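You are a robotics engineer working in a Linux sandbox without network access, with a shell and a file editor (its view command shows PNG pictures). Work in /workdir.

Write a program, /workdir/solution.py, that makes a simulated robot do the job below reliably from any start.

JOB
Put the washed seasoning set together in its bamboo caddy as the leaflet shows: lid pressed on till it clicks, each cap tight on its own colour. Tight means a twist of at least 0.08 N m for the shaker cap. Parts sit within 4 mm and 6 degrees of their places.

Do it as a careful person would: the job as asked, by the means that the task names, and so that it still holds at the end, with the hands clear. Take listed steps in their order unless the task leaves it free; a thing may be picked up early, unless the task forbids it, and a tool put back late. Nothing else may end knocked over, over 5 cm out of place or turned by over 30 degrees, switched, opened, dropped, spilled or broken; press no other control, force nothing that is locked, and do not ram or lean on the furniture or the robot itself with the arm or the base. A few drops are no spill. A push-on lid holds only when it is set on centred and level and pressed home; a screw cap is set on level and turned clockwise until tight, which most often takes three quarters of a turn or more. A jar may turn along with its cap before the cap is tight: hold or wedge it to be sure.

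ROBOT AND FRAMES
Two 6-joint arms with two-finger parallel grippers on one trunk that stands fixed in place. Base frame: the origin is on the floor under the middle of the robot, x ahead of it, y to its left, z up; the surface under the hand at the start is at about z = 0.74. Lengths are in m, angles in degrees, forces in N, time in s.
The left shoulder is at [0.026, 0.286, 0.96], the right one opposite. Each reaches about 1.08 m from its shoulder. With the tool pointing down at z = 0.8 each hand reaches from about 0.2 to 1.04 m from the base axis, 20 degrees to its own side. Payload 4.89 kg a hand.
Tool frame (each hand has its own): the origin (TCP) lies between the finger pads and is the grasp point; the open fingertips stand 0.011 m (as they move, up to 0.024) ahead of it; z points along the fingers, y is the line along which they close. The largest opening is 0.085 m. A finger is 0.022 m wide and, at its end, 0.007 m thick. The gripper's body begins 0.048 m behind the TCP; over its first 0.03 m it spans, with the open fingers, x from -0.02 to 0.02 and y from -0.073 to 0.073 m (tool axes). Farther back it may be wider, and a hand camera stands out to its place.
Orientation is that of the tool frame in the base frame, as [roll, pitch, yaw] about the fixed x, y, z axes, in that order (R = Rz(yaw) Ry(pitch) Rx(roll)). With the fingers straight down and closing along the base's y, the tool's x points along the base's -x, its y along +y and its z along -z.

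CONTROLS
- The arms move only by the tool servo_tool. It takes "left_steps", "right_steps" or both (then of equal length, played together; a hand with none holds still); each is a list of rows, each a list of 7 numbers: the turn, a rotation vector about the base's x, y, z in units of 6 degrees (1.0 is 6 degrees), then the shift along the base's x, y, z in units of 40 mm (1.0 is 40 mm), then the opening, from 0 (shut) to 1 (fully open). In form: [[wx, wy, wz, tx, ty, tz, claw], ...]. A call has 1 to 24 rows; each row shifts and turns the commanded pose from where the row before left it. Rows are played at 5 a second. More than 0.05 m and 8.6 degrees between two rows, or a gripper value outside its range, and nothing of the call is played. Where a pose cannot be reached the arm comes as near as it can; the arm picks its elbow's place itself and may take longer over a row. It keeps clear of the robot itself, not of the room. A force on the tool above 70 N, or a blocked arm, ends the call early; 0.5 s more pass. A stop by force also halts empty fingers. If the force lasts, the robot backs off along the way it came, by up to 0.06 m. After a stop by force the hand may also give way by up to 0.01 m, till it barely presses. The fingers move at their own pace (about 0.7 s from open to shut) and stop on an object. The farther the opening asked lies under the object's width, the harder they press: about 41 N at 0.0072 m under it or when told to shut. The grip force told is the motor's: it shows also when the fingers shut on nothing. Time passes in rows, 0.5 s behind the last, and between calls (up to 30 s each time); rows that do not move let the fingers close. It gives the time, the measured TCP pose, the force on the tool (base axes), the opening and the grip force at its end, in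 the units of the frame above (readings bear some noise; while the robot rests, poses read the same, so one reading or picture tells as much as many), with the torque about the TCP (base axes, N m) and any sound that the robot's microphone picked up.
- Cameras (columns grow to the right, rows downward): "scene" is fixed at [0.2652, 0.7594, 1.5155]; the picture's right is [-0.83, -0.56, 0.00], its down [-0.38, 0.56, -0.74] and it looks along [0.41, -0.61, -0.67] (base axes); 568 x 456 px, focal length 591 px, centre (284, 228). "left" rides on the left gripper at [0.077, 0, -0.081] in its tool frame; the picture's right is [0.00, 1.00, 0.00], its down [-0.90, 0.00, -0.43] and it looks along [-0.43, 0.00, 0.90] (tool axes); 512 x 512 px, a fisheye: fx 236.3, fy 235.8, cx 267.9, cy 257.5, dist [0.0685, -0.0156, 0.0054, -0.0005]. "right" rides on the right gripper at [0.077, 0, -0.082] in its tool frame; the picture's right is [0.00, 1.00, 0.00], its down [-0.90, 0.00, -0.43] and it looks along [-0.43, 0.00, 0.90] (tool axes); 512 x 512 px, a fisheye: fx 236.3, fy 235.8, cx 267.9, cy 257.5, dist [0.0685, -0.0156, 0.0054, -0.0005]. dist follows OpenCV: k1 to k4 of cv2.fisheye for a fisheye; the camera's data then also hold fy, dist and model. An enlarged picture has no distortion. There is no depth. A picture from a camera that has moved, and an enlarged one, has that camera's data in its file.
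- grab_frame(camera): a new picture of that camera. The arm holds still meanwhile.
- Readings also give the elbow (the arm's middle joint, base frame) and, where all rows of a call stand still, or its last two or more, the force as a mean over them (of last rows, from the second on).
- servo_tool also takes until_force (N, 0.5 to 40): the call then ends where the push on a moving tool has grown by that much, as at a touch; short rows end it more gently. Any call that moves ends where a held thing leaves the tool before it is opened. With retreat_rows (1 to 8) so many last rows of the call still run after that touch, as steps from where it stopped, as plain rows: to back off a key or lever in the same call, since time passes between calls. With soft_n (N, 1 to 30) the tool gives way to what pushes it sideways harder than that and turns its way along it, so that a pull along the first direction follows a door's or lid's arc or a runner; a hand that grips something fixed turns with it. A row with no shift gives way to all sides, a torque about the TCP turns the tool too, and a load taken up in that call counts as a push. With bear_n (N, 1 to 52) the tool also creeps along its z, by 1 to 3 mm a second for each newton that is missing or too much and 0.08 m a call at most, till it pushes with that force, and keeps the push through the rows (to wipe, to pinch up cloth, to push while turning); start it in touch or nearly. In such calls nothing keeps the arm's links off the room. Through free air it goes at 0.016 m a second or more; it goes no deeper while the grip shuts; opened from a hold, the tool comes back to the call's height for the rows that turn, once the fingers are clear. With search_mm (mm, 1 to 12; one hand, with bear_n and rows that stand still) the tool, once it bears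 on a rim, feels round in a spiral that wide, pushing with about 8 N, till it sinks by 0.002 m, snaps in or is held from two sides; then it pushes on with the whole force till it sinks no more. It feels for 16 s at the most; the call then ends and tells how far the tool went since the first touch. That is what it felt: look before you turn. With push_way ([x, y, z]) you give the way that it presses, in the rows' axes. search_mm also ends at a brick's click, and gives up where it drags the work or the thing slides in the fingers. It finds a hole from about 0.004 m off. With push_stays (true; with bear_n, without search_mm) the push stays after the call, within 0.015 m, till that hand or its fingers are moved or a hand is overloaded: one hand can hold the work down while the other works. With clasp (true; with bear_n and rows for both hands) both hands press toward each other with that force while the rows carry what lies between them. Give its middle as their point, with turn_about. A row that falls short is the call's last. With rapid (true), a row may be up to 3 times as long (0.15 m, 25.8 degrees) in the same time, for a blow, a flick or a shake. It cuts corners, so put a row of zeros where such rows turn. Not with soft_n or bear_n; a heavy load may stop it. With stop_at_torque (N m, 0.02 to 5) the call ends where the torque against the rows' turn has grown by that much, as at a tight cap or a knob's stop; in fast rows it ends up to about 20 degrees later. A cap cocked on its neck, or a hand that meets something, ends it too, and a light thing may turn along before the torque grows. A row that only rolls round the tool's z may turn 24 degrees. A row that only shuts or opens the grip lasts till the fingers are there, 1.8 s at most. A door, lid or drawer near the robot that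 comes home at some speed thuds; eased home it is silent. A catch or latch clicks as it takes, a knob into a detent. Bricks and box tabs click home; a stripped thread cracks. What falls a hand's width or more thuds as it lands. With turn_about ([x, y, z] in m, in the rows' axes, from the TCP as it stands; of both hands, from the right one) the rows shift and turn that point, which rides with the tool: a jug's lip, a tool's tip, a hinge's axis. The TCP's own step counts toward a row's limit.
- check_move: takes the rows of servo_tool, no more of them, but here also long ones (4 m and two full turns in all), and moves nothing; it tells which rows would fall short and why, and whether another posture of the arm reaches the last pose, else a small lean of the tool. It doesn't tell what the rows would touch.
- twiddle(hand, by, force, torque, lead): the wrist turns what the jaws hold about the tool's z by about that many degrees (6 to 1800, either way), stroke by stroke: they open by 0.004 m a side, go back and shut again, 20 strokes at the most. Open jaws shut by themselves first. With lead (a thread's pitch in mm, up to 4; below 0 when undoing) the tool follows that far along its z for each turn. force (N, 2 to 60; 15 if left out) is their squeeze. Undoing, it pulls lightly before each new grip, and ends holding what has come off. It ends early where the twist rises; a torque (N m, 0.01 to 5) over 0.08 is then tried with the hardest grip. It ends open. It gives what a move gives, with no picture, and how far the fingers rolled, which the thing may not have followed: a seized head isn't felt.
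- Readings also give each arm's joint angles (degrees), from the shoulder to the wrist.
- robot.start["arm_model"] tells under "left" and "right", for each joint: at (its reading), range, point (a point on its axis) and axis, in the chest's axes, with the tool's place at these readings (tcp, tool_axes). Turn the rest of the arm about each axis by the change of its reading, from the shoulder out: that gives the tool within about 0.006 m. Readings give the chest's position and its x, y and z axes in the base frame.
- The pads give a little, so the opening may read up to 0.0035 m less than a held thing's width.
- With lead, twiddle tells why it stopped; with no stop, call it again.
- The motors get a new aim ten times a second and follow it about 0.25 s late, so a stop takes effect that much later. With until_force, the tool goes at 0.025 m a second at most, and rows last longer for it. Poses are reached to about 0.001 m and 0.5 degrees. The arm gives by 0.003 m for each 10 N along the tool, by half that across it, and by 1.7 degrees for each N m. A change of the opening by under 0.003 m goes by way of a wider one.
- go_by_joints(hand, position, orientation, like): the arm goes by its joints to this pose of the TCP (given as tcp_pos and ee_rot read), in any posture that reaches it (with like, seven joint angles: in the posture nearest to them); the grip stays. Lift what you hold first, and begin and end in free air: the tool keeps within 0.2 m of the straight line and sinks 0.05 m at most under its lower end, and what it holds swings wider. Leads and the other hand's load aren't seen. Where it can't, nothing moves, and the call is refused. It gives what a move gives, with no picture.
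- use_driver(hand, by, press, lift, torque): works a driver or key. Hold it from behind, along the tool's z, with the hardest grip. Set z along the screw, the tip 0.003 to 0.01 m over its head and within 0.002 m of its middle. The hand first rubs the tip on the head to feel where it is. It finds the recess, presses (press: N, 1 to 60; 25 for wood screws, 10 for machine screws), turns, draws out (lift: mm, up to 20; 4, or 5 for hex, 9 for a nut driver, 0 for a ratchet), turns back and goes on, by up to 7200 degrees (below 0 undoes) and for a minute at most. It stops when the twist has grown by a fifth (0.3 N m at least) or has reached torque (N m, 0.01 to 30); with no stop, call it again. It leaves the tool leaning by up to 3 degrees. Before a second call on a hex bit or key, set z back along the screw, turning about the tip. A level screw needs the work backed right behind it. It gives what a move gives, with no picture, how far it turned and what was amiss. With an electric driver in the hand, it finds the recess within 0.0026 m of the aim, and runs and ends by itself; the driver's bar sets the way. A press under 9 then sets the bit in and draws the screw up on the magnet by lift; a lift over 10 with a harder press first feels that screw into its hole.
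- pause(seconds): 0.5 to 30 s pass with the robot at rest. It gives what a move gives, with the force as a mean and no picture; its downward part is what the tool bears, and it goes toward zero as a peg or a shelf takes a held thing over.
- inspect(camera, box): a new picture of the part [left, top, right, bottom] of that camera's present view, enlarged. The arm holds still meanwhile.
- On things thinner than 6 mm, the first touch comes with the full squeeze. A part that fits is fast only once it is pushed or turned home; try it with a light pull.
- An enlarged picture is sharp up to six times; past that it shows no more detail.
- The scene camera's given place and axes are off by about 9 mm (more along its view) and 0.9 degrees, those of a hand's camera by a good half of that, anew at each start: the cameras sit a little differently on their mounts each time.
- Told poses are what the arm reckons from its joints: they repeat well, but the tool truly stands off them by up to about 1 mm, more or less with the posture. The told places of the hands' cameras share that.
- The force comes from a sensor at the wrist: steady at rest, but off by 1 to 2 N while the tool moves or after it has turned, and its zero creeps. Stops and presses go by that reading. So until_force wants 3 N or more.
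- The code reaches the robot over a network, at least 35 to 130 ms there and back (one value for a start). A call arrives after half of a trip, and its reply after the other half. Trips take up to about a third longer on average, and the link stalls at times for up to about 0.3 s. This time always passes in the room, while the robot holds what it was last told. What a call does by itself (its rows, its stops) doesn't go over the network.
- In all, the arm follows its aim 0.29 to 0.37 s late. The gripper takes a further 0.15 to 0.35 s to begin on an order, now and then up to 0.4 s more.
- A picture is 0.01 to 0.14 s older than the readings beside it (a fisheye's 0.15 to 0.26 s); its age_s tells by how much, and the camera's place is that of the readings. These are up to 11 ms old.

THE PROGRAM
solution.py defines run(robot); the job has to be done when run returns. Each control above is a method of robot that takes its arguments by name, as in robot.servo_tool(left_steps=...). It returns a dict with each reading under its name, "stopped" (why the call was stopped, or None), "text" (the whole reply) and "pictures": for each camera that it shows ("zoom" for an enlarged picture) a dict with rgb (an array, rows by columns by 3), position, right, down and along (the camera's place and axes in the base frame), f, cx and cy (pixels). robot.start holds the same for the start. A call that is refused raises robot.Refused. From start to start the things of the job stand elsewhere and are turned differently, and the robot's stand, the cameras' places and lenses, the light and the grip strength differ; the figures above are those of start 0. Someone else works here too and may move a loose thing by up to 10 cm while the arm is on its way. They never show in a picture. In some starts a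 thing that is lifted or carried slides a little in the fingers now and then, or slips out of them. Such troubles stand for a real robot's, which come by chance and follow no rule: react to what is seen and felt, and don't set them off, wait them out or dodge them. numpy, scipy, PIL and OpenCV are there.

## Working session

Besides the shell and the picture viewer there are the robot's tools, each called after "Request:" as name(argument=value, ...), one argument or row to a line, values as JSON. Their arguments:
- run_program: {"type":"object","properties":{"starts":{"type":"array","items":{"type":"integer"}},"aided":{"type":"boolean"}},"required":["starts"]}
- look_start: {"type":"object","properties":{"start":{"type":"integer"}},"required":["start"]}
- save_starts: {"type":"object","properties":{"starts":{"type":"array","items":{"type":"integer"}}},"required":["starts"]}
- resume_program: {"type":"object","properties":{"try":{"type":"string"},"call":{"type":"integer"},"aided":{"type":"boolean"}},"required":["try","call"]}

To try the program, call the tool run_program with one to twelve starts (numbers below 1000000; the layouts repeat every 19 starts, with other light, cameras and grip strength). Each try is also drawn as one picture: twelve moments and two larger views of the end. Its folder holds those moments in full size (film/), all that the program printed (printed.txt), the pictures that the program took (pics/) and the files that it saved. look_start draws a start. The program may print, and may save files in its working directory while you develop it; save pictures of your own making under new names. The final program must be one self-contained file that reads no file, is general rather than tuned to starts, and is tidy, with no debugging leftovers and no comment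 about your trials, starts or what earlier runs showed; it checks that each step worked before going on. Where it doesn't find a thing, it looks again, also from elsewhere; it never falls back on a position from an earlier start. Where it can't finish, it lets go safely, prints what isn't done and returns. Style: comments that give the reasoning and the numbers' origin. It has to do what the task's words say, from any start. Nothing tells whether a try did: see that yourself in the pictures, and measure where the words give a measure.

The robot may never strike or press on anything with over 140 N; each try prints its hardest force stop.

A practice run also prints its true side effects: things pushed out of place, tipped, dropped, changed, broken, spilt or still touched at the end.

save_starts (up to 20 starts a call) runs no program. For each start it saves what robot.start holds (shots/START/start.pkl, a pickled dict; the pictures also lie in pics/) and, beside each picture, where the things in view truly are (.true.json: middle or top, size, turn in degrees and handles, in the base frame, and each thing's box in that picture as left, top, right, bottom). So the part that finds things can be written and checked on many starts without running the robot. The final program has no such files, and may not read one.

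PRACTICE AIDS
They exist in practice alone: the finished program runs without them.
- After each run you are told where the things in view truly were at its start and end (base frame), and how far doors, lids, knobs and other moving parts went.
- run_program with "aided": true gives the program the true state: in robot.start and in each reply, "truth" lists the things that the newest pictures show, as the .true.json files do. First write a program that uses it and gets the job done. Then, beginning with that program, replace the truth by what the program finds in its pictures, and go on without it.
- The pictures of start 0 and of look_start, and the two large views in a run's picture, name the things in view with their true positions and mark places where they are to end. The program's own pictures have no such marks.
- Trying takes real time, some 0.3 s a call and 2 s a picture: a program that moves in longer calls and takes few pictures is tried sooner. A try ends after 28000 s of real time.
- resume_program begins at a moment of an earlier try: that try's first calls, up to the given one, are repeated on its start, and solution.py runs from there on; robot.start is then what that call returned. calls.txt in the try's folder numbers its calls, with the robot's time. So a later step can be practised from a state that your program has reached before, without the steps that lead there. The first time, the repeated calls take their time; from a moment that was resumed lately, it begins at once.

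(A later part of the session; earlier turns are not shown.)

```bash
cd /workdir; cat src/a_head.py src/b_shape.py src/c_parts.py
```

```text
"""Assembles the seasoning set in its bamboo caddy.

The leaflet's order: tub, dipper well, four corner cups, dipper, seal frame, lid (pressed till it
clicks), three shakers, and on each the cap of its colour (turned till it is tight).

The parts fit with about 1 mm of play, which is finer than the cameras' told places. So each hand's
camera is first calibrated on the caddy. Things are then picked out by colour, and located by
fitting the edges of their shapes to enlarged pictures. Each part is looked at before it is taken,
in the hand over its seat, and after it has been let go; it is lowered by feel. A part that is out
of upright reach is taken with a leaning hand, or handed over by way of the table. A part that has
been moved or has fallen is looked for again, stood up if need be, and the step is repeated.

Lengths are in m and angles in degrees, unless something else is said.
"""

import collections
import contextlib
import functools
import itertools
from dataclasses import dataclass, replace

import cv2
import numpy as np
from scipy.optimize import least_squares
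from scipy.spatial.transform import Rotation

MM = 0.001
UP = np.array([0.0, 0.0, 1.0])
HANDS = ("left", "right")


# ---------------------------------------------------------------- poses (4 x 4 matrices)

def shift(x=0.0, y=0.0, z=0.0):
    pose = np.eye(4)
    pose[:3, 3] = x, y, z
    return pose


def turn(axis, degrees):
    i, j = {"x": (1, 2), "y": (2, 0), "z": (0, 1)}[axis]
    cos, sin = np.cos(np.radians(degrees)), np.sin(np.radians(degrees))
    pose = np.eye(4)
    pose[i, i], pose[i, j], pose[j, i], pose[j, j] = cos, -sin, sin, cos
    return pose


def upright(x, y, z, yaw):
    return shift(x, y, z) @ turn("z", yaw)


def swung(pose, centre, degrees):
    """The pose turned about the plumb line through a point."""
    return shift(*centre) @ turn("z", degrees) @ shift(*-centre) @ pose


def inverse(pose):
    back = np.eye(4)
    back[:3, :3] = pose[:3, :3].T
    back[:3, 3] = -pose[:3, 3] @ pose[:3, :3]
    return back


def carry(pose, points):
    """Points given in a frame, as seen from that frame's parent."""
    return np.asarray(points) @ pose[:3, :3].T + pose[:3, 3]


def nudged(pose, change):
    """The pose shifted by change[:3] and turned on the spot by the rotation vector change[3:]."""
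    new = pose.copy()
    new[:3, :3] = cv2.Rodrigues(np.array(change[3:], float))[0] @ pose[:3, :3]
    new[:3, 3] += change[:3]
    return new


def change_between(old, new):
    spin = Rotation.from_matrix(new[:3, :3] @ old[:3, :3].T).as_rotvec()
    return np.r_[new[:3, 3] - old[:3, 3], spin]


def spin_between(one, other):
    """The rotation vector that takes one direction to the other by the shortest way."""
    axis = np.cross(one, other)
    return unit(axis) * np.arctan2(length(axis), np.dot(one, other))


def yaw_of(pose):
    return np.degrees(np.arctan2(pose[1, 0] - pose[0, 1], pose[0, 0] + pose[1, 1]))


def tilt_of(pose):
    return np.degrees(np.arccos(np.clip(pose[2, 2], -1, 1)))


def wrapped(degrees, period=360.0):
    return (degrees + period / 2) % period - period / 2


def length(vectors):
    return np.linalg.norm(vectors, axis=-1)


def unit(vectors):
    return vectors / (length(vectors)[..., None] + 1e-15)


def apart(one, other):
    """Horizontal distance between two poses."""
    return length(one[:2, 3] - other[:2, 3])


# ---------------------------------------------------------------- shapes

def oblong(width, depth, corner, z, x=0.0, y=0.0):
    """A ring of points, anticlockwise, round a rectangle with rounded corners."""
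    points = []
    for quarter, (sx, sy) in enumerate([(1, 1), (-1, 1), (-1, -1), (1, -1)]):
        for angle in np.radians(90 * quarter + np.linspace(0, 90, 5 if corner else 1)):
            points.append([x + sx * (width / 2 - corner) + corner * np.cos(angle),
                           y + sy * (depth / 2 - corner) + corner * np.sin(angle), z])
    return np.array(points)


def square(width, corner, z, x=0.0, y=0.0):
    return oblong(width, width, corner, z, x, y)


def circle(width, z, x=0.0, y=0.0, corners=36):
    angles = np.linspace(0, 2 * np.pi, corners, endpoint=False)
    return np.c_[x + width / 2 * np.cos(angles), y + width / 2 * np.sin(angles), np.full(corners, z)]


def closed(*rings):
    """A skin over these rings, with both ends shut."""
    first, last = (np.tile(ring.mean(axis=0), (len(ring), 1)) for ring in (rings[0], rings[-1]))
    return [first, *rings, last]


def tube(*rings):
    """A skin over these rings that runs back into itself."""
    return [*rings, *rings[:2]]


class Shape:
    """A thing's surface, given in mm: it tells which of its edges an eye sees and what it hides.

    A skin is a list of rings, from the bottom up the outside and down the inside. Clear skins
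    hide nothing. A mark is a printed outline, anticlockwise as seen from outside.
    """

    def __init__(self, solid=(), clear=(), marks=(), spacing=2.0, clear_spacing=2.0):
        edges, triangles = [], []
        for rings, opaque in [(r, True) for r in solid] + [(r, False) for r in clear]:
            here = np.array(rings) * MM
            ahead = np.roll(here, -1, axis=1)
            faces = unit(np.cross(ahead[1:] - here[:-1], here[1:] - ahead[:-1]))
            edges.append((here[1:-1], ahead[1:-1], faces[:-1], faces[1:], opaque))
            edges.append((here[:-1], here[1:], np.roll(faces, 1, axis=1), faces, opaque))
            if opaque:
                triangles.append(np.stack([here[:-1], ahead[:-1], ahead[1:]], 2).reshape(-1, 3, 3))
                triangles.append(np.stack([here[:-1], ahead[1:], here[1:]], 2).reshape(-1, 3, 3))
        for outline in marks:
            here = np.array(outline) * MM
            face = np.tile(unit(np.cross(here[1] - here[0], here[2] - here[1])), (len(here), 1))
            edges.append((here, np.roll(here, -1, axis=0), face, face, None))

        samples = []
        for *columns, opaque in edges:
            for start, end, one, other in zip(*(c.reshape(-1, 3) for c in columns)):
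                fold = one @ other
                if length(end - start) < 0.05 * MM or (fold > 0.9999 and opaque is not None):
                    continue
                # A fold of over 60 degrees shows by its shading; a chamfer only as an outline.
                shows = opaque is None or (opaque and fold < 0.5)
                count = max(1, round(length(end - start) / MM / (clear_spacing if opaque is False else spacing)))
                for share in (np.arange(count) + 0.5) / count:
                    samples.append([*(start + share * (end - start)), *unit(end - start), *one, *other, shows])
        samples = np.array(samples)
        self.points, self.tangents = samples[:, 0:3], samples[:, 3:6]
        self.faces, self.shows = samples[:, 6:12].reshape(-1, 2, 3), samples[:, 12] > 0
        triangles = np.concatenate(triangles) if triangles else np.zeros((0, 3, 3))
        area = length(np.cross(triangles[:, 1] - triangles[:, 0], triangles[:, 2] - triangles[:, 0]))
        self.triangles = triangles[area > 1e-9]

    def hides(self, eye, points):
        """Which points lie behind the solid skins, for an eye; all in the shape's frame."""
        rays = np.float32(points - eye)
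        a, b, c = (self.triangles - eye).transpose(1, 0, 2)
        volume = np.sum(np.cross(a, b) * c, axis=1)
        a, b, c, volume = (v[volume < -1e-13] for v in (a, b, c, volume))
        # Each ray as a sum of the rays to a triangle's corners: it passes through the triangle
        # if all three shares are positive, and ends behind it if they add up to more than one.
        shares = [rays @ np.float32(np.cross(p, q).T / volume) for p, q in ((b, c), (c, a), (a, b))]
        beyond = np.float32(1 + 0.4 * MM / length(rays))[:, None]
        return np.any((shares[0] > 0) & (shares[1] > 0) & (shares[2] > 0) & (sum(shares) > beyond), axis=1)

    def edges_seen(self, eye):
        """Indices of the edge points that show to an eye, which is given in the shape's frame."""
        facing = np.einsum("nfk,nk->nf", self.faces, eye - self.points) > 0
        seen = np.flatnonzero((facing[:, 0] != facing[:, 1]) | (self.shows & facing[:, 0]))
        return seen[~self.hides(eye, self.points[seen])]


# ---------------------------------------------------------------- the set and the hand
# Sizes are in mm, measured on the parts. Each part's frame lies in the middle of its foot, z up.

TABLE = 0.74
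TUB_POCKET = -36.4       # along the caddy's x, which points from the tub to the shakers
SHAKER_POCKETS = 85.6
POCKET_FLOOR = 8.0
CUP_BAR = 1.8            # a cup's cross bar lies this far off its middle
# The leaflet's view from above has the tub on the left, green in front and red at the back.
POCKET_OF = {"green": -64.0, "yellow": 0.0, "red": 64.0}


def caddy_shape():
    width, depth, top, split = 238.9, 195.9, 23.5, 50.0
    skins = [[oblong(width - 2, depth - 2, 0, 0), oblong(width - 1, depth - 1, 0, 0),
              oblong(width, depth, 0, top), oblong(width - 1, depth - 1, 0, top)]]
    # The top is cut into one field for each pocket. The pockets' floors lie in shadow and are left out.
    fields = [(oblong(width / 2 + split, depth, 0, top, (split - width / 2) / 2), 142.8, TUB_POCKET, 0.0)]
    for y in POCKET_OF.values():
        border = oblong(width / 2 - split, depth / 3, 0, top, (split + width / 2) / 2, np.sign(y) * depth / 3)
        fields.append((border, 44.0, SHAKER_POCKETS, y))
    for border, size, x, y in fields:
        skins.append([border, square(size, 0, top, x, y), square(size, 0, POCKET_FLOOR, x, y)])
    return Shape(skins, spacing=3)


def tub_shape():
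    boss = closed(square(21.2, 1.5, 4.4), square(21.2, 1.5, 9), square(19.2, 0.5, 10))
    wall = tube(square(140.4, 15.9, 4), square(140.4, 15.9, 71.8), square(135.2, 13.3, 71.8), square(134.6, 13, 3.3))
    floor = closed(square(138.4, 15, 0), square(140.4, 15.9, 4))
    # The white boss is the one strong feature, so it gets as many points as the faint walls.
    return Shape([boss], [wall, floor], spacing=0.6, clear_spacing=7)


def well_shape():
    return Shape([tube(square(29.5, 4.2, 0), square(29.5, 4.2, 46), square(25.2, 1.5, 46),
                       square(23.6, 0.7, 45.2), square(23.6, 0.7, 0))], spacing=1.5)


def cup_shape():
    def ring(inset, z):
        """The notch for the well is at -x, -y, the round corner opposite."""
        half, notch = 32.55 - inset, inset - 17.45
        corner = square(2 * half, 12.7 - inset, z)[:5]
        return np.r_[corner, [[-half, half, z], [-half, notch, z], [notch, notch, z],
                              [notch, -half, z], [half, -half, z]]]

    bar = closed(oblong(62, 3, 0, 28, y=CUP_BAR), oblong(62, 3, 0, 48, y=CUP_BAR))
    return Shape([closed(ring(1, 0), ring(0, 3), ring(0, 49.8), ring(2.3, 49.8), ring(2.3, 2)), bar])


def dipper_shape():
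    bowl = closed(circle(20, 0), circle(20, 14), circle(14, 14), circle(14, 2))
    handle = closed(oblong(3.2, 9.7, 0, 10, 6.45), oblong(3.2, 9.7, 0, 59.8, 6.45))
    return Shape([bowl, handle], spacing=1.2)


def frame_shape():
    return Shape([tube(square(133, 12.5, 0), square(134, 13, 6), square(144.4, 18, 6), square(144.4, 18, 9),
                       square(142.4, 17, 10), square(124.5, 8.2, 10), square(124.5, 8.2, 0))], spacing=3)


def lid_shape():
    knob = closed(circle(28, 10.5), circle(28, 31), circle(24, 33))
    plate = closed(square(140.1, 15.7, 7), square(140.1, 15.7, 10))
    skirt = tube(square(120.5, 8.5, 0), square(123, 8.7, 2.5), square(123, 8.7, 7.2),
                 square(117.2, 6, 7.2), square(117.2, 6, 0))
    return Shape([knob], [plate, skirt], spacing=1.2, clear_spacing=6)


def shaker_shape():
    neck = closed(circle(29.9, 67.7), circle(29.9, 79.4), circle(26.9, 80.9))
    glass = closed(square(39.5, 5, 0), square(42, 5.5, 3), square(42, 5.5, 62.4), square(33, 5.5, 67.7))
    marks = []
    # A label with a white band on each of the four sides.
    for side, (low, high) in itertools.product((0, 90, 180, 270), ((21.2, 53.2), (30.7, 43.7))):
        corners = [[21.15, -15.1, low], [21.15, 15.1, low], [21.15, 15.1, high], [21.15, -15.1, high]]
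        marks.append(carry(turn("z", side), corners))
    return Shape([neck, glass], marks=marks)


def cap_shape():
    profile = (30.7, 13), (30.7, 0), (37.3, 0), (37.1, 15.9), (35.1, 16.9)
    return Shape([closed(*(circle(width, z, corners=60) for width, z in profile))])


def leaflet_shape():
    return Shape([closed(oblong(4, 430, 0, 0), oblong(4, 430, 0, 306))], spacing=6)


PAD_HALF_WIDTH = 11.0
FULLY_OPEN = 85.0
LINK_RADIUS = 0.06       # m, with the housings of the wrist's joints
DOWN = turn("y", 180)


def fingertip(opening):
    """How far the tips stand ahead of the TCP (mm): each finger swings on a 57.5 mm link."""
    return np.sqrt(57.5 ** 2 - (opening / 2 - 5.5) ** 2) - 33.2


def hand_skins(opening):
    """The gripper at this opening (mm), as slabs along the tool's x."""
    def slab(outline, front, back, side=1):
        outline = cv2.convexHull(np.float32(outline) * np.float32([side, 1]))[:, 0]
        return closed(*(np.c_[np.full(len(outline), x), outline] for x in (back, front)))

    def link(*joints):
        return np.concatenate([circle(14.5, 0, y, z, corners=8)[:, :2] for y, z in joints])

    y, z = opening / 2, fingertip(opening)
    swing = np.radians(40 - 6.8) - np.arcsin((y - 5.5) / 57.5)
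    crank = 30.6 + 31.7 * np.cos(swing), -83.5 + 31.7 * np.sin(swing)
    knuckle, heel = (y + 7.7, z - 44.5), (y + 25.7, z - 51)
    finger = [([(y, z), (y + 7.5, z), (y + 7.5, z - 38), (y, z - 38)], PAD_HALF_WIDTH + 0.3),
              ([(y + 7, z - 3), (y + 12, z - 4), (y + 15, z - 15), (y + 15, z - 45), (y + 7, z - 45)], 7.5),
              (link(knuckle, heel), 14), (link(knuckle, (13.2, -77.5)), 19), (link(heel, crank), 19)]
    skins = [slab(outline, half, -half, side) for outline, half in finger for side in (1, -1)]
    return skins + [slab([(-20, -62), (20, -62), (42, -80), (42, -100), (-42, -100), (-42, -80)], 24, -24)]


@functools.lru_cache(maxsize=None)
def hand_shape(opening):
    return Shape(hand_skins(opening), spacing=5)


@functools.lru_cache(maxsize=None)
def hand_points(opening):
    """Points all over the gripper, its camera and the wrist, for clearance checks."""
    camera = [square(36, 8, z, 82) for z in (-76, -94, -112)]
    cable_box = [square(30, 5, z, -42) for z in (-85, -125)]
    wrist = [circle(84, z, corners=16) for z in range(-100, -301, -25)]
    return np.r_[hand_shape(opening).points, np.concatenate(camera + cable_box + wrist) * MM]


@dataclass(frozen=True)
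class Grip:
    """A way to pinch an upright part from above (mm and degrees, in the part's frame)."""
    width: float
    low: float              # the fingers reach down to here ...
    top: float              # ... on faces that end here
    gap: float              # room at each pad while the fingers are open
    every: int              # the grip repeats round the part at this angle
    x: float = 0.0          # the spot between the pads
    y: float = 0.0
    yaw: float = 0.0        # at 0 the fingers close along the part's y
    leans: tuple = (-45, 45)    # about the closing line, which keeps the pads flat on the faces
    cost: float = 0.0       # how much less it is liked, in degrees of lean
    seating: bool = True    # False: only good enough to set the part down elsewhere on the table
    righting: bool = False  # True: meant for a part that has fallen over
    ends: bool = False      # True: the pads lie on the part's foot and top

    @property
    def depth(self):
        """How far the part can slide down before it is out of the fingers (m)."""
        return (self.top - self.low) * MM


def side_grip(width, low, top, every):
    """A pinch from outside that also works on a part that lies on its side or on its head."""
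    return Grip(width, low, top, 5, every, leans=(-150, 150), seating=False, righting=True)


def end_grip(height, low, top):
    """A pinch on both ends of a lying part; `low` and `top` count from its axis."""
    return Grip(height, low, top, min(5, (FULLY_OPEN - height) / 2), 5, cost=20, seating=False, righting=True, ends=True)


@dataclass(frozen=True)
class Patch:
    """Seen from above, a thing shows this colour between two radii at about this height (mm)."""
    colour: str             # None: the colour of the single part
    inner: float
    outer: float
    height: float


@dataclass(frozen=True, eq=False)
class Kind:
    """What things of one sort have in common."""
    shape: Shape
    blocks: tuple           # room taken: (width, depth, corner radius, height, wall or None) in mm
    period: int             # it looks the same after this turn; 0 if it is round
    patch: Patch = None
    grips: tuple = ()
    paint: tuple = ()       # spots that tell its colour: poses whose z points out of the surface

    @property
    def height(self):
        return max(block[3] for block in self.blocks) * MM

    def hull(self):
        return np.concatenate([oblong(w, d, r, z) for w, d, r, h, _ in self.blocks for z in (0, h)]) * MM

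    def radius(self):
        return length(self.hull[:, :2]).max()

    @property
    def size(self):
        """The radius of a ball round its middle that holds it."""
        return np.hypot(self.radius, self.height / 2)

    def middle(self, pose):
        return carry(pose, [0, 0, self.height / 2])

    def lowest(self, pose):
        return carry(pose, self.shape.points)[:, 2].min()

    def alike(self, pose):
        """All poses in which it looks the same as in this one."""
        return [pose @ turn("z", yaw) for yaw in range(0, 360, self.period or 15)]

    def nearest_alike(self, pose, wanted):
        """Of the poses in which it looks the same, the one that is turned most like `wanted`."""
        yaw = yaw_of(inverse(pose) @ wanted)
        return pose @ turn("z", yaw - wrapped(yaw, self.period) if self.period else yaw)

    def gap(self, pose, other):
        """How far its corners have to go from one pose to look as in the other."""
        return length(carry(self.nearest_alike(pose, other), self.hull) - carry(other, self.hull)).max()


LABEL_SPOTS = tuple(turn("z", side) @ shift(21.15 * MM, y * MM, z * MM) @ turn("y", 90)
                    for side in (0, 90, 180, 270) for y in (-10, -5, 0, 5, 10) for z in (26, 48.5))
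CAP_SPOTS = tuple(turn("z", side) @ shift(x * MM, 0, z * MM) @ turn("y", slant)
                  for side in range(0, 360, 30) for x, z, slant in ((10, 16.9, 0), (18.6, 8, 90), (17, 0, 180)))

CADDY = Kind(caddy_shape(), ((239, 196, 0, 24, None),), 360, Patch("bamboo", 0, 110, 24))
LEAFLET = Kind(leaflet_shape(), ((4, 430, 0, 306, None),), 360, Patch("white", 0, 150, 130))
TUB = Kind(tub_shape(), ((140.4, 140.4, 16, 72, 2.7),), 90, Patch("white", 0, 11, 10),
           (Grip(2.7, 44, 72, 7, 90, y=68.8, leans=(-30, 30)),))
WELL = Kind(well_shape(), ((29.5, 29.5, 4, 46, None),), 90, Patch("orange", 0, 19, 25),
            (Grip(29.5, 29, 46, 5, 90), end_grip(46, -2, 14), side_grip(29.5, 18, 46, 90)))
CUP = Kind(cup_shape(), ((65, 65, 0, 50, None),), 360, Patch("white", 0, 38, 30),
           (Grip(3, 32, 48, 4, 360, y=CUP_BAR, leans=(-35, 35)),
            Grip(2.3, 33, 50, 4, 180, y=31.4, leans=(-15, 15), cost=8),
            Grip(65, 28, 50, 5, 90, cost=4), end_grip(50, 20, 32), side_grip(65, 20, 50, 90)))
DIPPER = Kind(dipper_shape(), ((20, 20, 10, 60, None),), 360, Patch("lime", 0, 11, 12),
              (Grip(3.2, 48.5, 60, 5, 360, x=6.45, yaw=90, leans=(-15, 15)),
               Grip(3.2, 36, 56, 5, 360, x=6.45, yaw=90, leans=(-45, 20)),
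               Grip(3.2, 36, 56, 5, 360, x=6.45, yaw=90, leans=(25, 45), seating=False),    # the fingers hide it
               Grip(9.7, 36, 56, 5, 360, x=6.45, cost=8), side_grip(20, 1.5, 14, 5)))
FRAME = Kind(frame_shape(), ((144.4, 144.4, 18, 10, 10),), 90, Patch("orange", 63, 82, 8),
             (Grip(10, 1.5, 10, 4, 90, y=67.2, leans=(-20, 20)),))
LID = Kind(lid_shape(), ((140, 140, 16, 10, None), (28, 28, 14, 33, None)), 90, Patch("orange", 0, 15, 26),
           (Grip(28, 13, 31, 7, 15, leans=(-35, 35)),))
SHAKER = Kind(shaker_shape(), ((42, 42, 5, 66, None), (30, 30, 15, 81, None)), 90, Patch("white", 0, 15, 78),
              (Grip(42, 45, 62, 4.5, 90), Grip(30, 68.5, 80, 5, 15, leans=(-30, 30), cost=12),
               end_grip(81, -8, 13), side_grip(42, 32, 62, 90)), LABEL_SPOTS)
CAP = Kind(cap_shape(), ((37, 37, 18.5, 17, None),), 0, Patch(None, 0, 19, 12),
           (Grip(37, 4, 16, 5, 15, leans=(-40, 40)), end_grip(17, 0, 18), side_grip(37, 2, 16, 15)), CAP_SPOTS)


@dataclass(eq=False)
class Thing:
    name: str
    kind: Kind
    base: object = None         # the thing that it sits in or on in the finished set
    seats: tuple = ()           # its right poses in that thing's frame
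    depth: float = 0.0          # how far above its seat it can first touch anything (m)
    proud: float = 0.0          # how far above its seat it rests until it is pressed or screwed home (m)
    colour: str = None
    pose: np.ndarray = None     # where it was last seen
    found: bool = False         # False while it has to be looked for
    seated: bool = False
    mishaps: tuple = ()         # the hand's poses on it with which something went wrong

    @property
    def hull(self):
        return carry(self.pose, self.kind.hull)

    @property
    def colours(self):
        return [colour for colour in (self.colour, self.kind.patch.colour) if colour]

    @property
    def level(self):
        """Whether it is known to stand level, so that its height and slant need not be seen."""
        return self.seated or tilt_of(self.pose) < 0.01

    def distance(self, points):
        """From each point to the room that the thing takes; negative inside it."""
        local = carry(inverse(self.pose), points) / MM
        nearest = np.inf
        for width, depth, corner, height, wall in self.kind.blocks:
            beyond = np.abs(local[..., :2]) - [width / 2 - corner, depth / 2 - corner]
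            aside = length(np.maximum(beyond, 0)) + np.minimum(beyond.max(axis=-1), 0) - corner
            if wall:
                aside = np.abs(aside + wall / 2) - wall / 2
            above = np.abs(local[..., 2] - height / 2) - height / 2
            outside = np.hypot(np.maximum(aside, 0), np.maximum(above, 0))
            nearest = np.minimum(nearest, outside + np.minimum(np.maximum(aside, above), 0))
        return nearest * MM

    @property
    def home(self):
        """Its place in the finished set."""
        return self.base.home @ self.seats[0] if self.base else self.pose

    def mark_seated(self):
        """Its frame is turned like its base's, so that the seats on it lie as in the leaflet."""
        self.pose, self.seated = self.kind.nearest_alike(self.pose, self.base.pose), True

    def rests_at(self, goal, high=0.0, aside=3 * MM):
        """Whether it is at that pose, or up to `high` above it, by a stricter rule than the job's 4 mm and 6 degrees."""
        off = inverse(goal) @ self.kind.nearest_alike(self.pose, goal)
        return (length(off[:2, 3]) < aside and -3 * MM < off[2, 3] < high + 3 * MM
                and tilt_of(off) < 3 and abs(yaw_of(off)) < 5)


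def leaflet_steps(caddy):
    """The parts in the leaflet's order, with their seats."""
    def at(x, y, z):
        return (shift(x * MM, y * MM, z * MM),)

    tub = Thing("tub", TUB, caddy, at(TUB_POCKET, 0, POCKET_FLOOR), 16 * MM)
    well = Thing("dipper well", WELL, tub, at(0, 0, 4), 68 * MM)
    # 33.6 mm shares out the 5 mm that two cups leave in the tub between its walls and the middle.
    corners = tuple(turn("z", yaw) @ at(33.6, 33.6, 4.3)[0] for yaw in (0, 90, 180, 270))
    cups = [Thing("corner cup", CUP, tub, corners, 68 * MM) for _ in corners]
    # The well is an open tube, so the dipper stands on the tub's boss, its handle toward the shakers.
    dipper = Thing("dipper", DIPPER, well, at(0, 0, 6), 44 * MM)
    frame = Thing("seal frame", FRAME, tub, at(0, 0, 66), 6 * MM)
    lid = Thing("lid", LID, frame, at(0, 0, 3.3), 7 * MM, proud=2 * MM)
    shakers = [Thing(f"{colour} shaker", SHAKER, caddy, at(SHAKER_POCKETS, y, POCKET_FLOOR), 16 * MM, colour=colour)
               for colour, y in POCKET_OF.items()]
    caps = [Thing(f"{shaker.colour} cap", CAP, shaker, at(0, 0, 68.7), 12 * MM, proud=4 * MM, colour=shaker.colour)
            for shaker in shakers]
    return [tub, well, *cups, dipper, frame, lid, *shakers, *caps]
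```

```bash
cd /workdir; cat src/d_view.py src/e_find.py
```

```text
# ---------------------------------------------------------------- pictures

class View:
    """One picture with its camera. `tool` is the hand's pose, `mount` the camera's on the hand."""

    def __init__(self, picture, tool, mount, opening):
        self.lens, self.tool, self.opening = picture, tool, opening
        self.mount = mount  #dev
        self.pose = tool @ mount
        self.eye = self.pose[:3, 3]
        self.rgb = np.float32(picture["rgb"])
        # Brightness and two colour differences. Shadows only change the first, so colour counts more.
        self.tones = self.rgb @ np.float32([[0.33, 1.0, 0.5], [0.34, -1.0, 0.5], [0.33, 0.0, -1.0]])

    def grain(self):
        """The usual step from pixel to pixel where there is no edge."""
        return np.median(length(cv2.Sobel(self.tones, cv2.CV_32F, 1, 0, ksize=5, scale=1 / 64)[::4, ::4]))

    def pixels(self, points):
        """Where points of the base frame show in the picture."""
        local = carry(inverse(self.pose), points)
        lens, across, depth = self.lens, local[..., :2], local[..., 2:]
        if "dist" in lens:
            radius = length(across)[..., None] + 1e-12
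            angle = np.minimum(np.arctan2(radius, depth), 1.6)
            across = across / radius * angle * np.polyval([*lens["dist"][::-1], 1.0], angle ** 2)
        else:
            across = across / np.maximum(depth, 1e-3)
        return across * [lens["f"], lens.get("fy", lens["f"])] + [lens["cx"], lens["cy"]]

    def holds(self, pixels, border=3):
        """Which pixels lie in the picture; a fisheye's corners are black beyond 1.15 f."""
        inside = np.all((pixels > border) & (pixels < np.array(self.rgb.shape[1::-1]) - 1 - border), axis=-1)
        if "dist" in self.lens:
            inside &= length(pixels - [self.lens["cx"], self.lens["cy"]]) < 1.15 * self.lens["f"]
        return inside

    def sees(self, points, covers=()):
        """Which points are in the picture, hidden neither by the hand nor by the things in `covers`."""
        seen = self.holds(self.pixels(points))
        for shape, place in [(hand_shape(self.opening), self.tool), *((c.kind.shape, c.pose) for c in covers)]:
            back = inverse(place)
            seen[seen] = ~shape.hides(carry(back, self.eye), carry(back, points[seen]))
        return seen

    def in_front(self, kind, pose, things):
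        """Those of the things that may stand between the camera and a thing at that pose."""
        line = np.linspace(self.eye, kind.middle(pose), 30)
        return [thing for thing in things if thing.distance(line).min() < kind.size]

    def scale_at(self, point):
        """Pixels for each metre at that point."""
        slopes = (self.pixels(point + MM * np.eye(3)) - self.pixels(point)) / MM
        return np.sqrt(np.sum(slopes ** 2) / 2)

    def aimed(self, point, half, step):
        """What a camera in the same place sees round a point when aimed right at it, at `step` m a pixel."""
        distance, count = length(point - self.eye), round(half / step)
        pose = nudged(self.pose, np.r_[0, 0, 0, spin_between(self.pose[:3, 2], point - self.eye)])
        ticks = step * np.arange(-count, count + 1)
        plane = carry(pose, np.dstack(np.broadcast_arrays(ticks, ticks[:, None], distance)))
        smooth = cv2.GaussianBlur(self.rgb, None, 0.4 * step * self.scale_at(point))
        picture = {"rgb": sample(smooth, self.pixels(plane)), "f": distance / step, "cx": count, "cy": count}
        return View(picture, self.tool, inverse(self.tool) @ pose, self.opening)


def sample(image, pixels):
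    """Bilinear look-up at an array of (column, row) pairs of any shape."""
    flat = np.float32(pixels).reshape(-1, 2)
    rows = -(-len(flat) // 1024)
    padded = np.resize(flat, (max(rows, 1), 1024, 2))
    found = cv2.remap(image, padded, None, cv2.INTER_LINEAR, borderMode=cv2.BORDER_REPLICATE)
    return found.reshape(padded.size // 2, -1)[:len(flat)].reshape(pixels.shape[:-1] + image.shape[2:])


class Outline:
    """The edge points of a shape that a view should show, given the things that may cover them."""

    def __init__(self, view, shape, pose, covers=()):
        seen = shape.edges_seen(carry(inverse(pose), view.eye))
        points = carry(pose, shape.points[seen])
        pixels = view.pixels(points)
        along = view.pixels(points + 0.1 * MM * shape.tangents[seen] @ pose[:3, :3].T) - pixels
        keep = view.sees(points, covers)
        self.share_seen = keep.mean()
        self.scale = view.scale_at(points[keep].mean(axis=0)) if keep.any() else 1.0
        keep &= length(along) > 0.02 * MM * self.scale      # not edges that point at the camera
        self.view, self.pose, self.points, self.pixels = view, pose, shape.points[seen[keep]], pixels[keep]
        self.normals = unit(along[keep])[:, ::-1] * [1, -1]

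    def steps(self, reach):
        """The six sharpest steps in the picture across each point, within reach: their offsets (m) and weights."""
        ticks = np.arange(-int(reach * self.scale) - 4, int(reach * self.scale) + 5)
        line = self.pixels[:, None] + ticks[None, :, None] * self.normals[:, None]
        aside = self.normals[:, None, ::-1] * [-1.5, 1.5]
        left, middle, right = (sample(self.view.tones, line + side * aside) for side in (-1, 0, 1))
        profile = (left + middle + right) / 3
        across = length(profile[:, 3:-1] - profile[:, 1:-3] + 0.5 * (profile[:, 4:] - profile[:, :-4])) / 4
        lengthwise = length((right - left)[:, 1:-3] + (right - left)[:, 2:-2] + (right - left)[:, 3:-1]) / 9
        before, peak, after = across[:, :-2], across[:, 1:-1], across[:, 2:]
        # An edge that runs the wrong way, or a step as weak as the grain, doesn't count.
        valid = (peak > before) & (peak >= after) & (peak > max(1.0, 1.5 * self.view.grain))
        valid &= (lengthwise[:, 1:-1] < 0.5 * peak + 0.5) & self.view.holds(line[:, 3:-3], border=2)
        place = ticks[3:-3] + 0.5 * (before - after) / np.minimum(before - 2 * peak + after, -1e-6)
        peak, place = (np.pad(np.where(valid, values, 0), ((0, 0), (0, 3))) for values in (peak, place))
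        best = np.argsort(-peak, axis=1)[:, :6]
        peak, place = (np.take_along_axis(values, best, 1) for values in (peak, place))
        # Sharpening leaves weak echoes beside a strong edge: they are weighed against it.
        return place / self.scale, peak ** 2 / (peak ** 2 + 2.0 ** 2 + (0.3 * peak[:, :1]) ** 2)

    def slopes(self):
        """How far (m) the points move across their edges with each of the pose's six changes."""
        moved = [self.view.pixels(carry(nudged(self.pose, step), self.points)) for step in 1e-5 * np.eye(6)]
        return np.sum((moved - self.pixels) * self.normals, axis=2).T / 1e-5 / self.scale


# ---------------------------------------------------------------- finding things

def slack(aside, up, tilt, yaw):
    """Six changes, as columns, by which a standing thing's pose may well be off (mm and degrees)."""
    return np.diag([aside * MM, aside * MM, up * MM, *np.radians([tilt, tilt, yaw])])


STANDING = slack(3, 0.5, 0.2, 5)
FROM_AFAR = slack(3, 4, 0.6, 5)     # allows for a camera whose place on the hand is only as told
TUMBLED = slack(4, 10, 8, 8)
ASKEW = slack(3, 2, 2, 4)           # once a fallen part has been seen from two places


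def fit(views, shape, pose, give, reach=3 * MM, covers=()):
    """The pose within reach that fits the pictures best, and the share of the edges found there.

    Thin walls show as pairs of edges, and a fit can settle on the wrong one of a pair. So the
    first round sets out from 60 poses spread over the slack `give`, and the best one goes on.
    """
    def pull(blur):
        """How far the steps within about this distance draw each point, and how surely."""
        gaps = offsets - (tried @ slopes.T)[..., None]
        odds = weights * np.exp(-0.5 * (gaps / blur) ** 2)
        total = odds.sum(axis=-1)
        return (odds * gaps).sum(axis=-1) / (total + 1e-12), total / (total + 0.1)

    first = pose
    tried = np.random.default_rng(0).normal(size=(60, 6)) * np.linspace(0, 1, 60)[:, None]
    for span in (reach, max(reach / 4, 0.8 * MM), 0.6 * MM):
        outlines = [Outline(view, shape, pose, covers) for view in views]
        if min(len(outline.points) for outline in outlines) < 25:
            return pose, 0.0
        offsets, weights = np.concatenate([outline.steps(span) for outline in outlines], axis=1)
        slopes = np.concatenate([outline.slopes() for outline in outlines]) @ give
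        strayed = np.linalg.solve(give, change_between(first, pose))
        finest = max(0.2 * MM, *(0.7 / outline.scale for outline in outlines))
        for blur in np.geomspace(max(0.3 * span, finest), finest, 8):
            gaps, sure = pull(blur)
            # Neighbouring points err alike, so a whole outline counts as no more than eight readings.
            weighted = slopes.T * sure[:, None] * 8 * len(views) / max(len(slopes), 50) / blur ** 2
            wanted = weighted @ gaps[..., None] - (strayed + tried)[..., None]
            tried = tried + np.linalg.solve(weighted @ slopes + np.eye(6), wanted)[..., 0]
        _, sure = pull(finest)
        best = np.argmax(sure.mean(axis=1) - 0.005 * length(strayed + tried) ** 2)
        pose, share = nudged(pose, give @ tried[best]), np.mean(sure[best] > 0.5)
        tried = np.zeros((1, 6))
    return pose, share


def fit_hemmed_in(view, thing, covers):
    """The same for a seated part, whose neighbours' edges lie beside its own. If it is off its place, so are they."""
    fits = []
    for x, y in itertools.product((-2 * MM, 0, 2 * MM), repeat=2):
        pose = shift(x, y) @ thing.pose
        for _ in range(2):
            move = shift(*(pose - thing.pose)[:3, 3])
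            moved = [replace(cover, pose=move @ cover.pose) if cover.seated else cover for cover in covers]
            pose, share = fit([view], thing.kind.shape, pose, slack(1, 0.5, 0.2, 2), 1.5 * MM, moved)
        fits.append((pose, share))
    return best_of(fits)


def ranked(fits):
    return sorted(fits, key=lambda item: -item[1])


def best_of(fits):
    return ranked(fits)[0]


@functools.lru_cache(maxsize=8)
def edge_directions(view, blur):
    """For each pixel the cosine and sine of twice the edge's angle, fading out where there is none."""
    smooth = cv2.GaussianBlur(view.tones, None, max(0.7, 0.5 * blur))
    gx, gy = (cv2.Sobel(smooth, cv2.CV_32F, dx, 1 - dx, scale=1 / 8) for dx in (1, 0))
    xx, yy, xy = (cv2.GaussianBlur(np.sum(a * b, axis=2), None, 0.7 * blur) for a, b in ((gx, gx), (gy, gy), (gx, gy)))
    return np.float32(np.dstack([xx - yy, 2 * xy]) / (xx + yy + 3.0 / max(blur, 1) ** 2)[..., None])


def best_shift(view, kind, pose, moves, blur, covers=()):
    """The pose after that one of the moves which lays its outline best on the picture's edges, and a score."""
    outline = Outline(view, kind.shape, pose, covers)
    if len(outline.points) < 25:
        return pose, -1.0
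    some = np.linspace(0, len(outline.points) - 1, min(120, len(outline.points))).astype(int)
    nx, ny = outline.normals[some].T
    there = sample(edge_directions(view, round(blur, 1)), view.pixels(carry(pose, outline.points[some]) + moves[:, None]))
    scores = (there[..., 0] @ (nx * nx - ny * ny) + there[..., 1] @ (2 * nx * ny)) / len(some)
    return shift(*moves[np.argmax(scores)]) @ pose, scores.max()


def search(view, kind, pose, radius, swing, give, covers=()):
    """Slides and turns a shape round a pose; returns the best fit and its share of edges."""
    middle = kind.middle(pose)
    step = max(1.5 * MM, 1.6 / view.scale_at(middle), radius / 12)
    ticks = step * np.arange(-round(radius / step), round(radius / step) + 1)
    moves = np.array([(x, y, 0) for x in ticks for y in ticks if np.hypot(x, y) <= radius + step / 2])
    swing = min(swing, kind.period / 2 if abs(pose[2, 2]) > 0.9 else 180)
    lever = length((carry(pose, kind.hull) - middle)[:, :2]).max()
    yaws = np.linspace(-swing, swing, 1 + 2 * int(np.ceil(np.radians(swing) * lever / (2 * step))))
    blur = 0.8 * step * view.scale_at(middle)
    found = ranked(best_shift(view, kind, swung(pose, middle, yaw), moves, blur, covers) for yaw in yaws)
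    return best_of([fit([view], kind.shape, guess, give, 2 * step, covers) for guess, _ in found[:3]])


def search_in_depth(view, kind, pose, radius, swing, give, covers=()):
    """The same at several distances. A camera whose place is only as told may be 25 mm off along its view."""
    first, share = best = search(view, kind, pose, radius, swing, give, covers)
    for nearer in (-8, 8, -16, 16, -24, 24):
        if share > 0.3 and best[1] < 0.9:
            guess = shift(*nearer * MM * unit(view.eye - first[:3, 3])) @ first
            best = best_of([best, search(view, kind, guess, 0.02, 4, give, covers)])
    return best


def way_of_search(kind):
    """Only the caddy is looked for before the cameras are calibrated."""
    return search_in_depth if kind is CADDY else search


# The parts' hues (degrees) in light that shows the cups white. The table then has TABLE_COLOUR.
HUES = {"red": 4, "orange": 17, "bamboo": 36, "yellow": 43, "lime": 100, "green": 130}
TABLE_COLOUR = np.float32([0.82, 1.0, 0.9])
NEAREST, FARTHEST = 0.42, 1.25      # the stretch of x in which things are looked for


def table_grid(view, height, spacing):
    """Points of a level plane within 0.4 m to either side of the camera."""
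    xs, ys = np.arange(NEAREST, FARTHEST, spacing), view.eye[1] + np.arange(-0.4, 0.4, spacing)
    return np.dstack([*np.meshgrid(xs, ys), np.full((len(ys), len(xs)), height)])


def colour_gains(view):
    """Factors that undo a camera's colour cast, from a view in which the table prevails."""
    points = table_grid(view, TABLE, 0.02).reshape(-1, 3)
    points = points[(np.abs(points[:, 0] - (NEAREST + FARTHEST) / 2) < 0.2) & view.sees(points)]
    return TABLE_COLOUR / np.maximum(np.median(sample(view.rgb, view.pixels(points)), axis=0), 1)


def hue_saturation_value(rgb):
    return np.moveaxis(cv2.cvtColor(np.float32(rgb), cv2.COLOR_RGB2HSV), -1, 0)


def likeness(rgb, colour):
    """From 0 to 1, how much each pixel has that colour, once the camera's cast is undone."""
    hue, saturation, value = hue_saturation_value(rgb)
    if colour == "white":
        return np.exp(-(saturation / 0.12) ** 2) * np.minimum(value / 2, 1)
    return np.exp(-(wrapped(hue - HUES[colour]) / 16) ** 2) * np.minimum(saturation * value / 0.5, 1)


def colour_spots(view, gains, patch, colour, lookalikes=()):
    """Points at which a thing on the table might show such a patch, with their scores; the best first."""
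    spacing = max(2.0, patch.outer / 16)
    points = table_grid(view, TABLE + patch.height * MM, spacing * MM)
    pixels = view.pixels(points)
    alike = likeness(sample(cv2.GaussianBlur(view.rgb, None, 0.7), pixels) * gains, colour) * view.holds(pixels)
    # Known things of a like colour count little, but not nothing: the thing may lie on them.
    weights = np.ones(view.rgb.shape[:2], np.float32)
    for other in lookalikes:
        for corners in view.pixels(carry(other.pose, other.kind.shape.triangles)):
            cv2.fillConvexPoly(weights, np.int32(corners), 0.4)
    alike = alike * sample(cv2.erode(weights, np.ones((5, 5))), pixels)
    # The colour has to fill the patch and to stop at a band of 15 mm along its border.
    ticks = spacing * np.arange(-int((patch.outer + 20) / spacing), int((patch.outer + 20) / spacing) + 1)
    radius = np.hypot(*np.meshgrid(ticks, ticks))
    beyond = np.maximum(radius - patch.outer, patch.inner - radius)
    inside, band = beyond <= 0, (beyond > 5) & (beyond < 20)
    scores = cv2.filter2D(np.float32(alike), -1, inside / inside.sum() - band / band.sum())
    # Beyond 42 degrees from straight down, things hide each other too much.
    scores[length(points[..., :2] - view.eye[:2]) > 0.9 * (view.eye[2] - TABLE)] = 0
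    while scores.max() > 0.13:
        best = points[np.unravel_index(np.argmax(scores), scores.shape)]
        yield best, scores.max()
        scores[length(points - best) < (patch.outer + 10) * MM] = 0


def colour_of(view, gains, kind, pose, covers):
    """Which of the set's three colours a cap or a shaker has; None if too little of it shows."""
    spots = pose @ np.array(kind.paint)
    points = spots[:, :3, 3]
    facing = np.sum(spots[:, :3, 2] * unit(view.eye - points), axis=1) > 0.15
    points = points[facing & view.sees(points, covers)]
    if len(points) < 5:
        return None
    hues = hue_saturation_value(sample(cv2.GaussianBlur(view.rgb, None, 1), view.pixels(points))[None] * gains)[0]
    misses = {colour: np.median(np.abs(wrapped(hues - HUES[colour]))) for colour in POCKET_OF}
    note("    hues", np.median(wrapped(hues - 60)) + 60)  #dev
    return min(misses, key=misses.get)


def candidates(view, gains, thing, known):
    """Poses at which the thing may stand in a wide view from above, the best fitting first."""
    kind, patch = thing.kind, thing.kind.patch
    fits = []
    for (x, y, _), _ in itertools.islice(colour_spots(view, gains, patch, thing.colours[-1]), 40):
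        guess = shift(x, y, TABLE)
        covers = view.in_front(kind, guess, known)
        taken = any(other.distance([x, y, TABLE + MM]) < 0 for other in known)
        if taken or not view.sees(carry(guess, [[0, 0, patch.height * MM]]), covers)[0]:
            continue
        fits.append(way_of_search(kind)(view, kind, guess, (8 + 0.4 * patch.outer) * MM, 180, FROM_AFAR, covers))
        if len(fits) == 8:
            break
    # In a wide view the real thing shows 0.6 of its edges or more.
    return [pose for pose, share in ranked(fits) if share > 0.5]


def likely_spots(view, gains, thing, known):
    """Where a wide view shows a lost part's colours; the plainest spots and those near its last place first."""
    patch = thing.kind.patch
    patch = replace(patch, inner=0, outer=patch.outer - patch.inner, height=40)
    spots, kept = [], []
    for colour in thing.colours:
        like = {colour} if colour == "white" else {name for name, hue in HUES.items() if abs(hue - HUES[colour]) < 20}
        lookalikes = [other for other in known if like.intersection(other.colours)]
        for spot, score in colour_spots(view, gains, patch, colour, lookalikes):
            spots.append((spot, score - length(spot[:2] - thing.pose[:2, 3])))
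    for spot, _ in ranked(spots):
        if all(length(spot - other) > 0.7 * thing.kind.size for other in kept):
            kept.append(spot)
    return kept[:5]


def tumbled_candidates(view, gains, thing, spot):
    """Poses in any attitude, on the table or on other things, in which a part may cover a spot of a view.

    Its outlines from all sides, 15 degrees apart, are turned and scaled as stencils and slid over
    the picture's edge directions, where edges near its colour count the most. The three best
    poses of each slant are kept, since one view often can't tell the slants apart.
    """
    kind = thing.kind
    cell = max(1.2 * MM, kind.size / 20)
    flat = view.aimed(spot, 2.3 * kind.size + 0.01, cell / 2)
    coloured = cv2.dilate(cv2.blur(likeness(flat.rgb * gains, thing.colours[0]), (3, 3)), np.ones((9, 9)))
    directions = np.float32((edge_directions(flat, 2.0) * (0.4 + 0.6 * coloured[..., None]))[::2, ::2])
    distance, centre, half = length(spot - view.eye), flat.lens["cx"], int(1.35 * kind.size / cell)
    distances = distance * (view.eye[2] - TABLE - np.array([0.015, 0.05, 0.085])) / (view.eye[2] - spot[2])

    def match(aspect, outline, roll, away):
        spin = np.exp(1j * np.radians(roll))
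        points = (outline.pixels - centre) @ [[0.5], [0.5j]] * spin * distance / away
        columns, rows = np.rint(points.view(float)).astype(int).clip(-half, half).T + half
        stencil = np.zeros((2 * half + 1, 2 * half + 1, 1), np.complex64)
        np.add.at(stencil, (rows, columns, 0), (outline.normals @ [1, 1j] * spin) ** 2)
        _, score, _, corner = cv2.minMaxLoc(cv2.matchTemplate(directions, stencil.view(np.float32), cv2.TM_CCORR))
        swing = spin_between(UP, [*(np.add(corner, half) - centre / 2) * cell, distance])
        pose = flat.pose @ nudged(np.eye(4), np.r_[0, 0, 0, swing]) @ upright(0, 0, away, roll) @ aspect
        return pose, score / (len(points) + 25)

    poses = []
    for slant in range(0, 181, 15):
        found, kept = [], []
        sides = max(1, round(kind.period * np.sin(np.radians(slant)) / 15))
        for side in np.arange(sides) * kind.period / sides:
            aspect = DOWN @ turn("y", slant) @ upright(0, 0, -kind.height / 2, side)
            outline = Outline(flat, kind.shape, flat.pose @ shift(z=distance) @ aspect)
            found += [best_of([match(aspect, outline, roll, away) for away in distances]) for roll in range(0, 360, 10)]
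        for pose, _ in ranked(found):
            if len(kept) < 3 and all(kind.gap(pose, other) > 5 * cell for other in kept):
                kept.append(pose)
        poses += kept
    return poses


def best_tumbled(views, kind, guesses, known):
    """The pose near one of the guesses that views from two places bear out best, and its share of edges.

    The closed side of a cap or cup fits wherever the open side does, so the number of edges counts too.
    """
    def evidence(pose, share):
        return (share - 0.35) * sum(len(Outline(view, kind.shape, pose, known).points) for view in views)

    def at_its_distance(pose):
        moves = np.outer(np.arange(-0.08, 0.08, 0.004), unit(views[0].eye - kind.middle(pose)))
        moves = moves[moves[:, 2] >= min(TABLE - 0.015 - kind.lowest(pose), moves[-1, 2])]
        return best_shift(views[1], kind, pose, moves, (MM + kind.size / 40) * views[1].scale_at(guesses[0][:3, 3]))[0]

    def possible(pose):
        """It has to rest on something, and must not be a known part of the same kind."""
        height, points = kind.lowest(pose) - TABLE, carry(pose, kind.shape.points)
        borne = height < 5 * MM or any(other.distance(points).min() < 8 * MM for other in known)
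        twin = any(other.kind is kind and length(kind.middle(pose) - kind.middle(other.pose)) < 0.015 for other in known)
        return height > -5 * MM and borne and not twin

    known = [other for other in known if other.distance(guesses[0][:3, 3]) < 0.25]
    fits = [fit(views, kind.shape, at_its_distance(guess), TUMBLED, 4 * MM + kind.size / 8) for guess in guesses]
    fits = [fit(views, kind.shape, pose, TUMBLED / 2, 4 * MM, known) for pose, share in fits if share > 0.25]
    return max((item for item in fits if possible(item[0])), key=lambda item: evidence(*item), default=(None, 0.0))


WELL_CHAMFER = Shape(marks=[square(25.2, 1.5, 46)], spacing=1)
END_OVER_END = shift(z=WELL.height) @ DOWN


def true_ends(view, pose):
    """The well's pose, with its ends swapped if a close view says so. Only its top has a chamfer."""
    for guess, other in itertools.permutations([pose, pose @ END_OVER_END]):
        if guess[:3, 2] @ unit(view.eye - carry(guess, [0, 0, WELL.height])) > 0.3:
            offsets, weights = Outline(view, WELL_CHAMFER, guess).steps(0.3 * MM)
            if len(offsets) > 40:
                # Two thirds of the chamfer's edge show, or more; on the other end next to nothing does.
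                shown = np.any((np.abs(offsets) < 0.35 * MM) & (weights > 0.2), axis=1)
                return guess if shown.mean() > 0.3 else other
    return pose


def true_mount(told, sightings):
    """The camera's place on the hand at which all sightings of one standing thing agree.

    A sighting is the tool's pose and the thing's pose as the camera saw it. Also returns where
    the thing stands and the largest distance by which a sighting still disagrees.
    """
    def misses(values):
        mount, standing = nudged(told, values[:6]), upright(*values[6:8], TABLE, values[8])
        return np.array([change_between(standing, tool @ mount @ seen) for tool, seen in sightings])

    def weighed(values):
        # A sighting's place is good to about 0.3 mm. Its slant mostly repeats what was assumed.
        return (misses(values) / np.diag(slack(0.3, 0.4, 2, 0.2))).ravel()

    first = sightings[0][0] @ told @ sightings[0][1]
    best = least_squares(weighed, np.r_[np.zeros(6), first[:2, 3], yaw_of(first)], x_scale="jac").x
    note("    misses", (misses(best) * [1e3, 1e3, 1e3, 57, 57, 57]).round(1).tolist())  #dev
    return nudged(told, best[:6]), upright(*best[6:8], TABLE, best[8]), length(misses(best)[:, :3]).max()
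```

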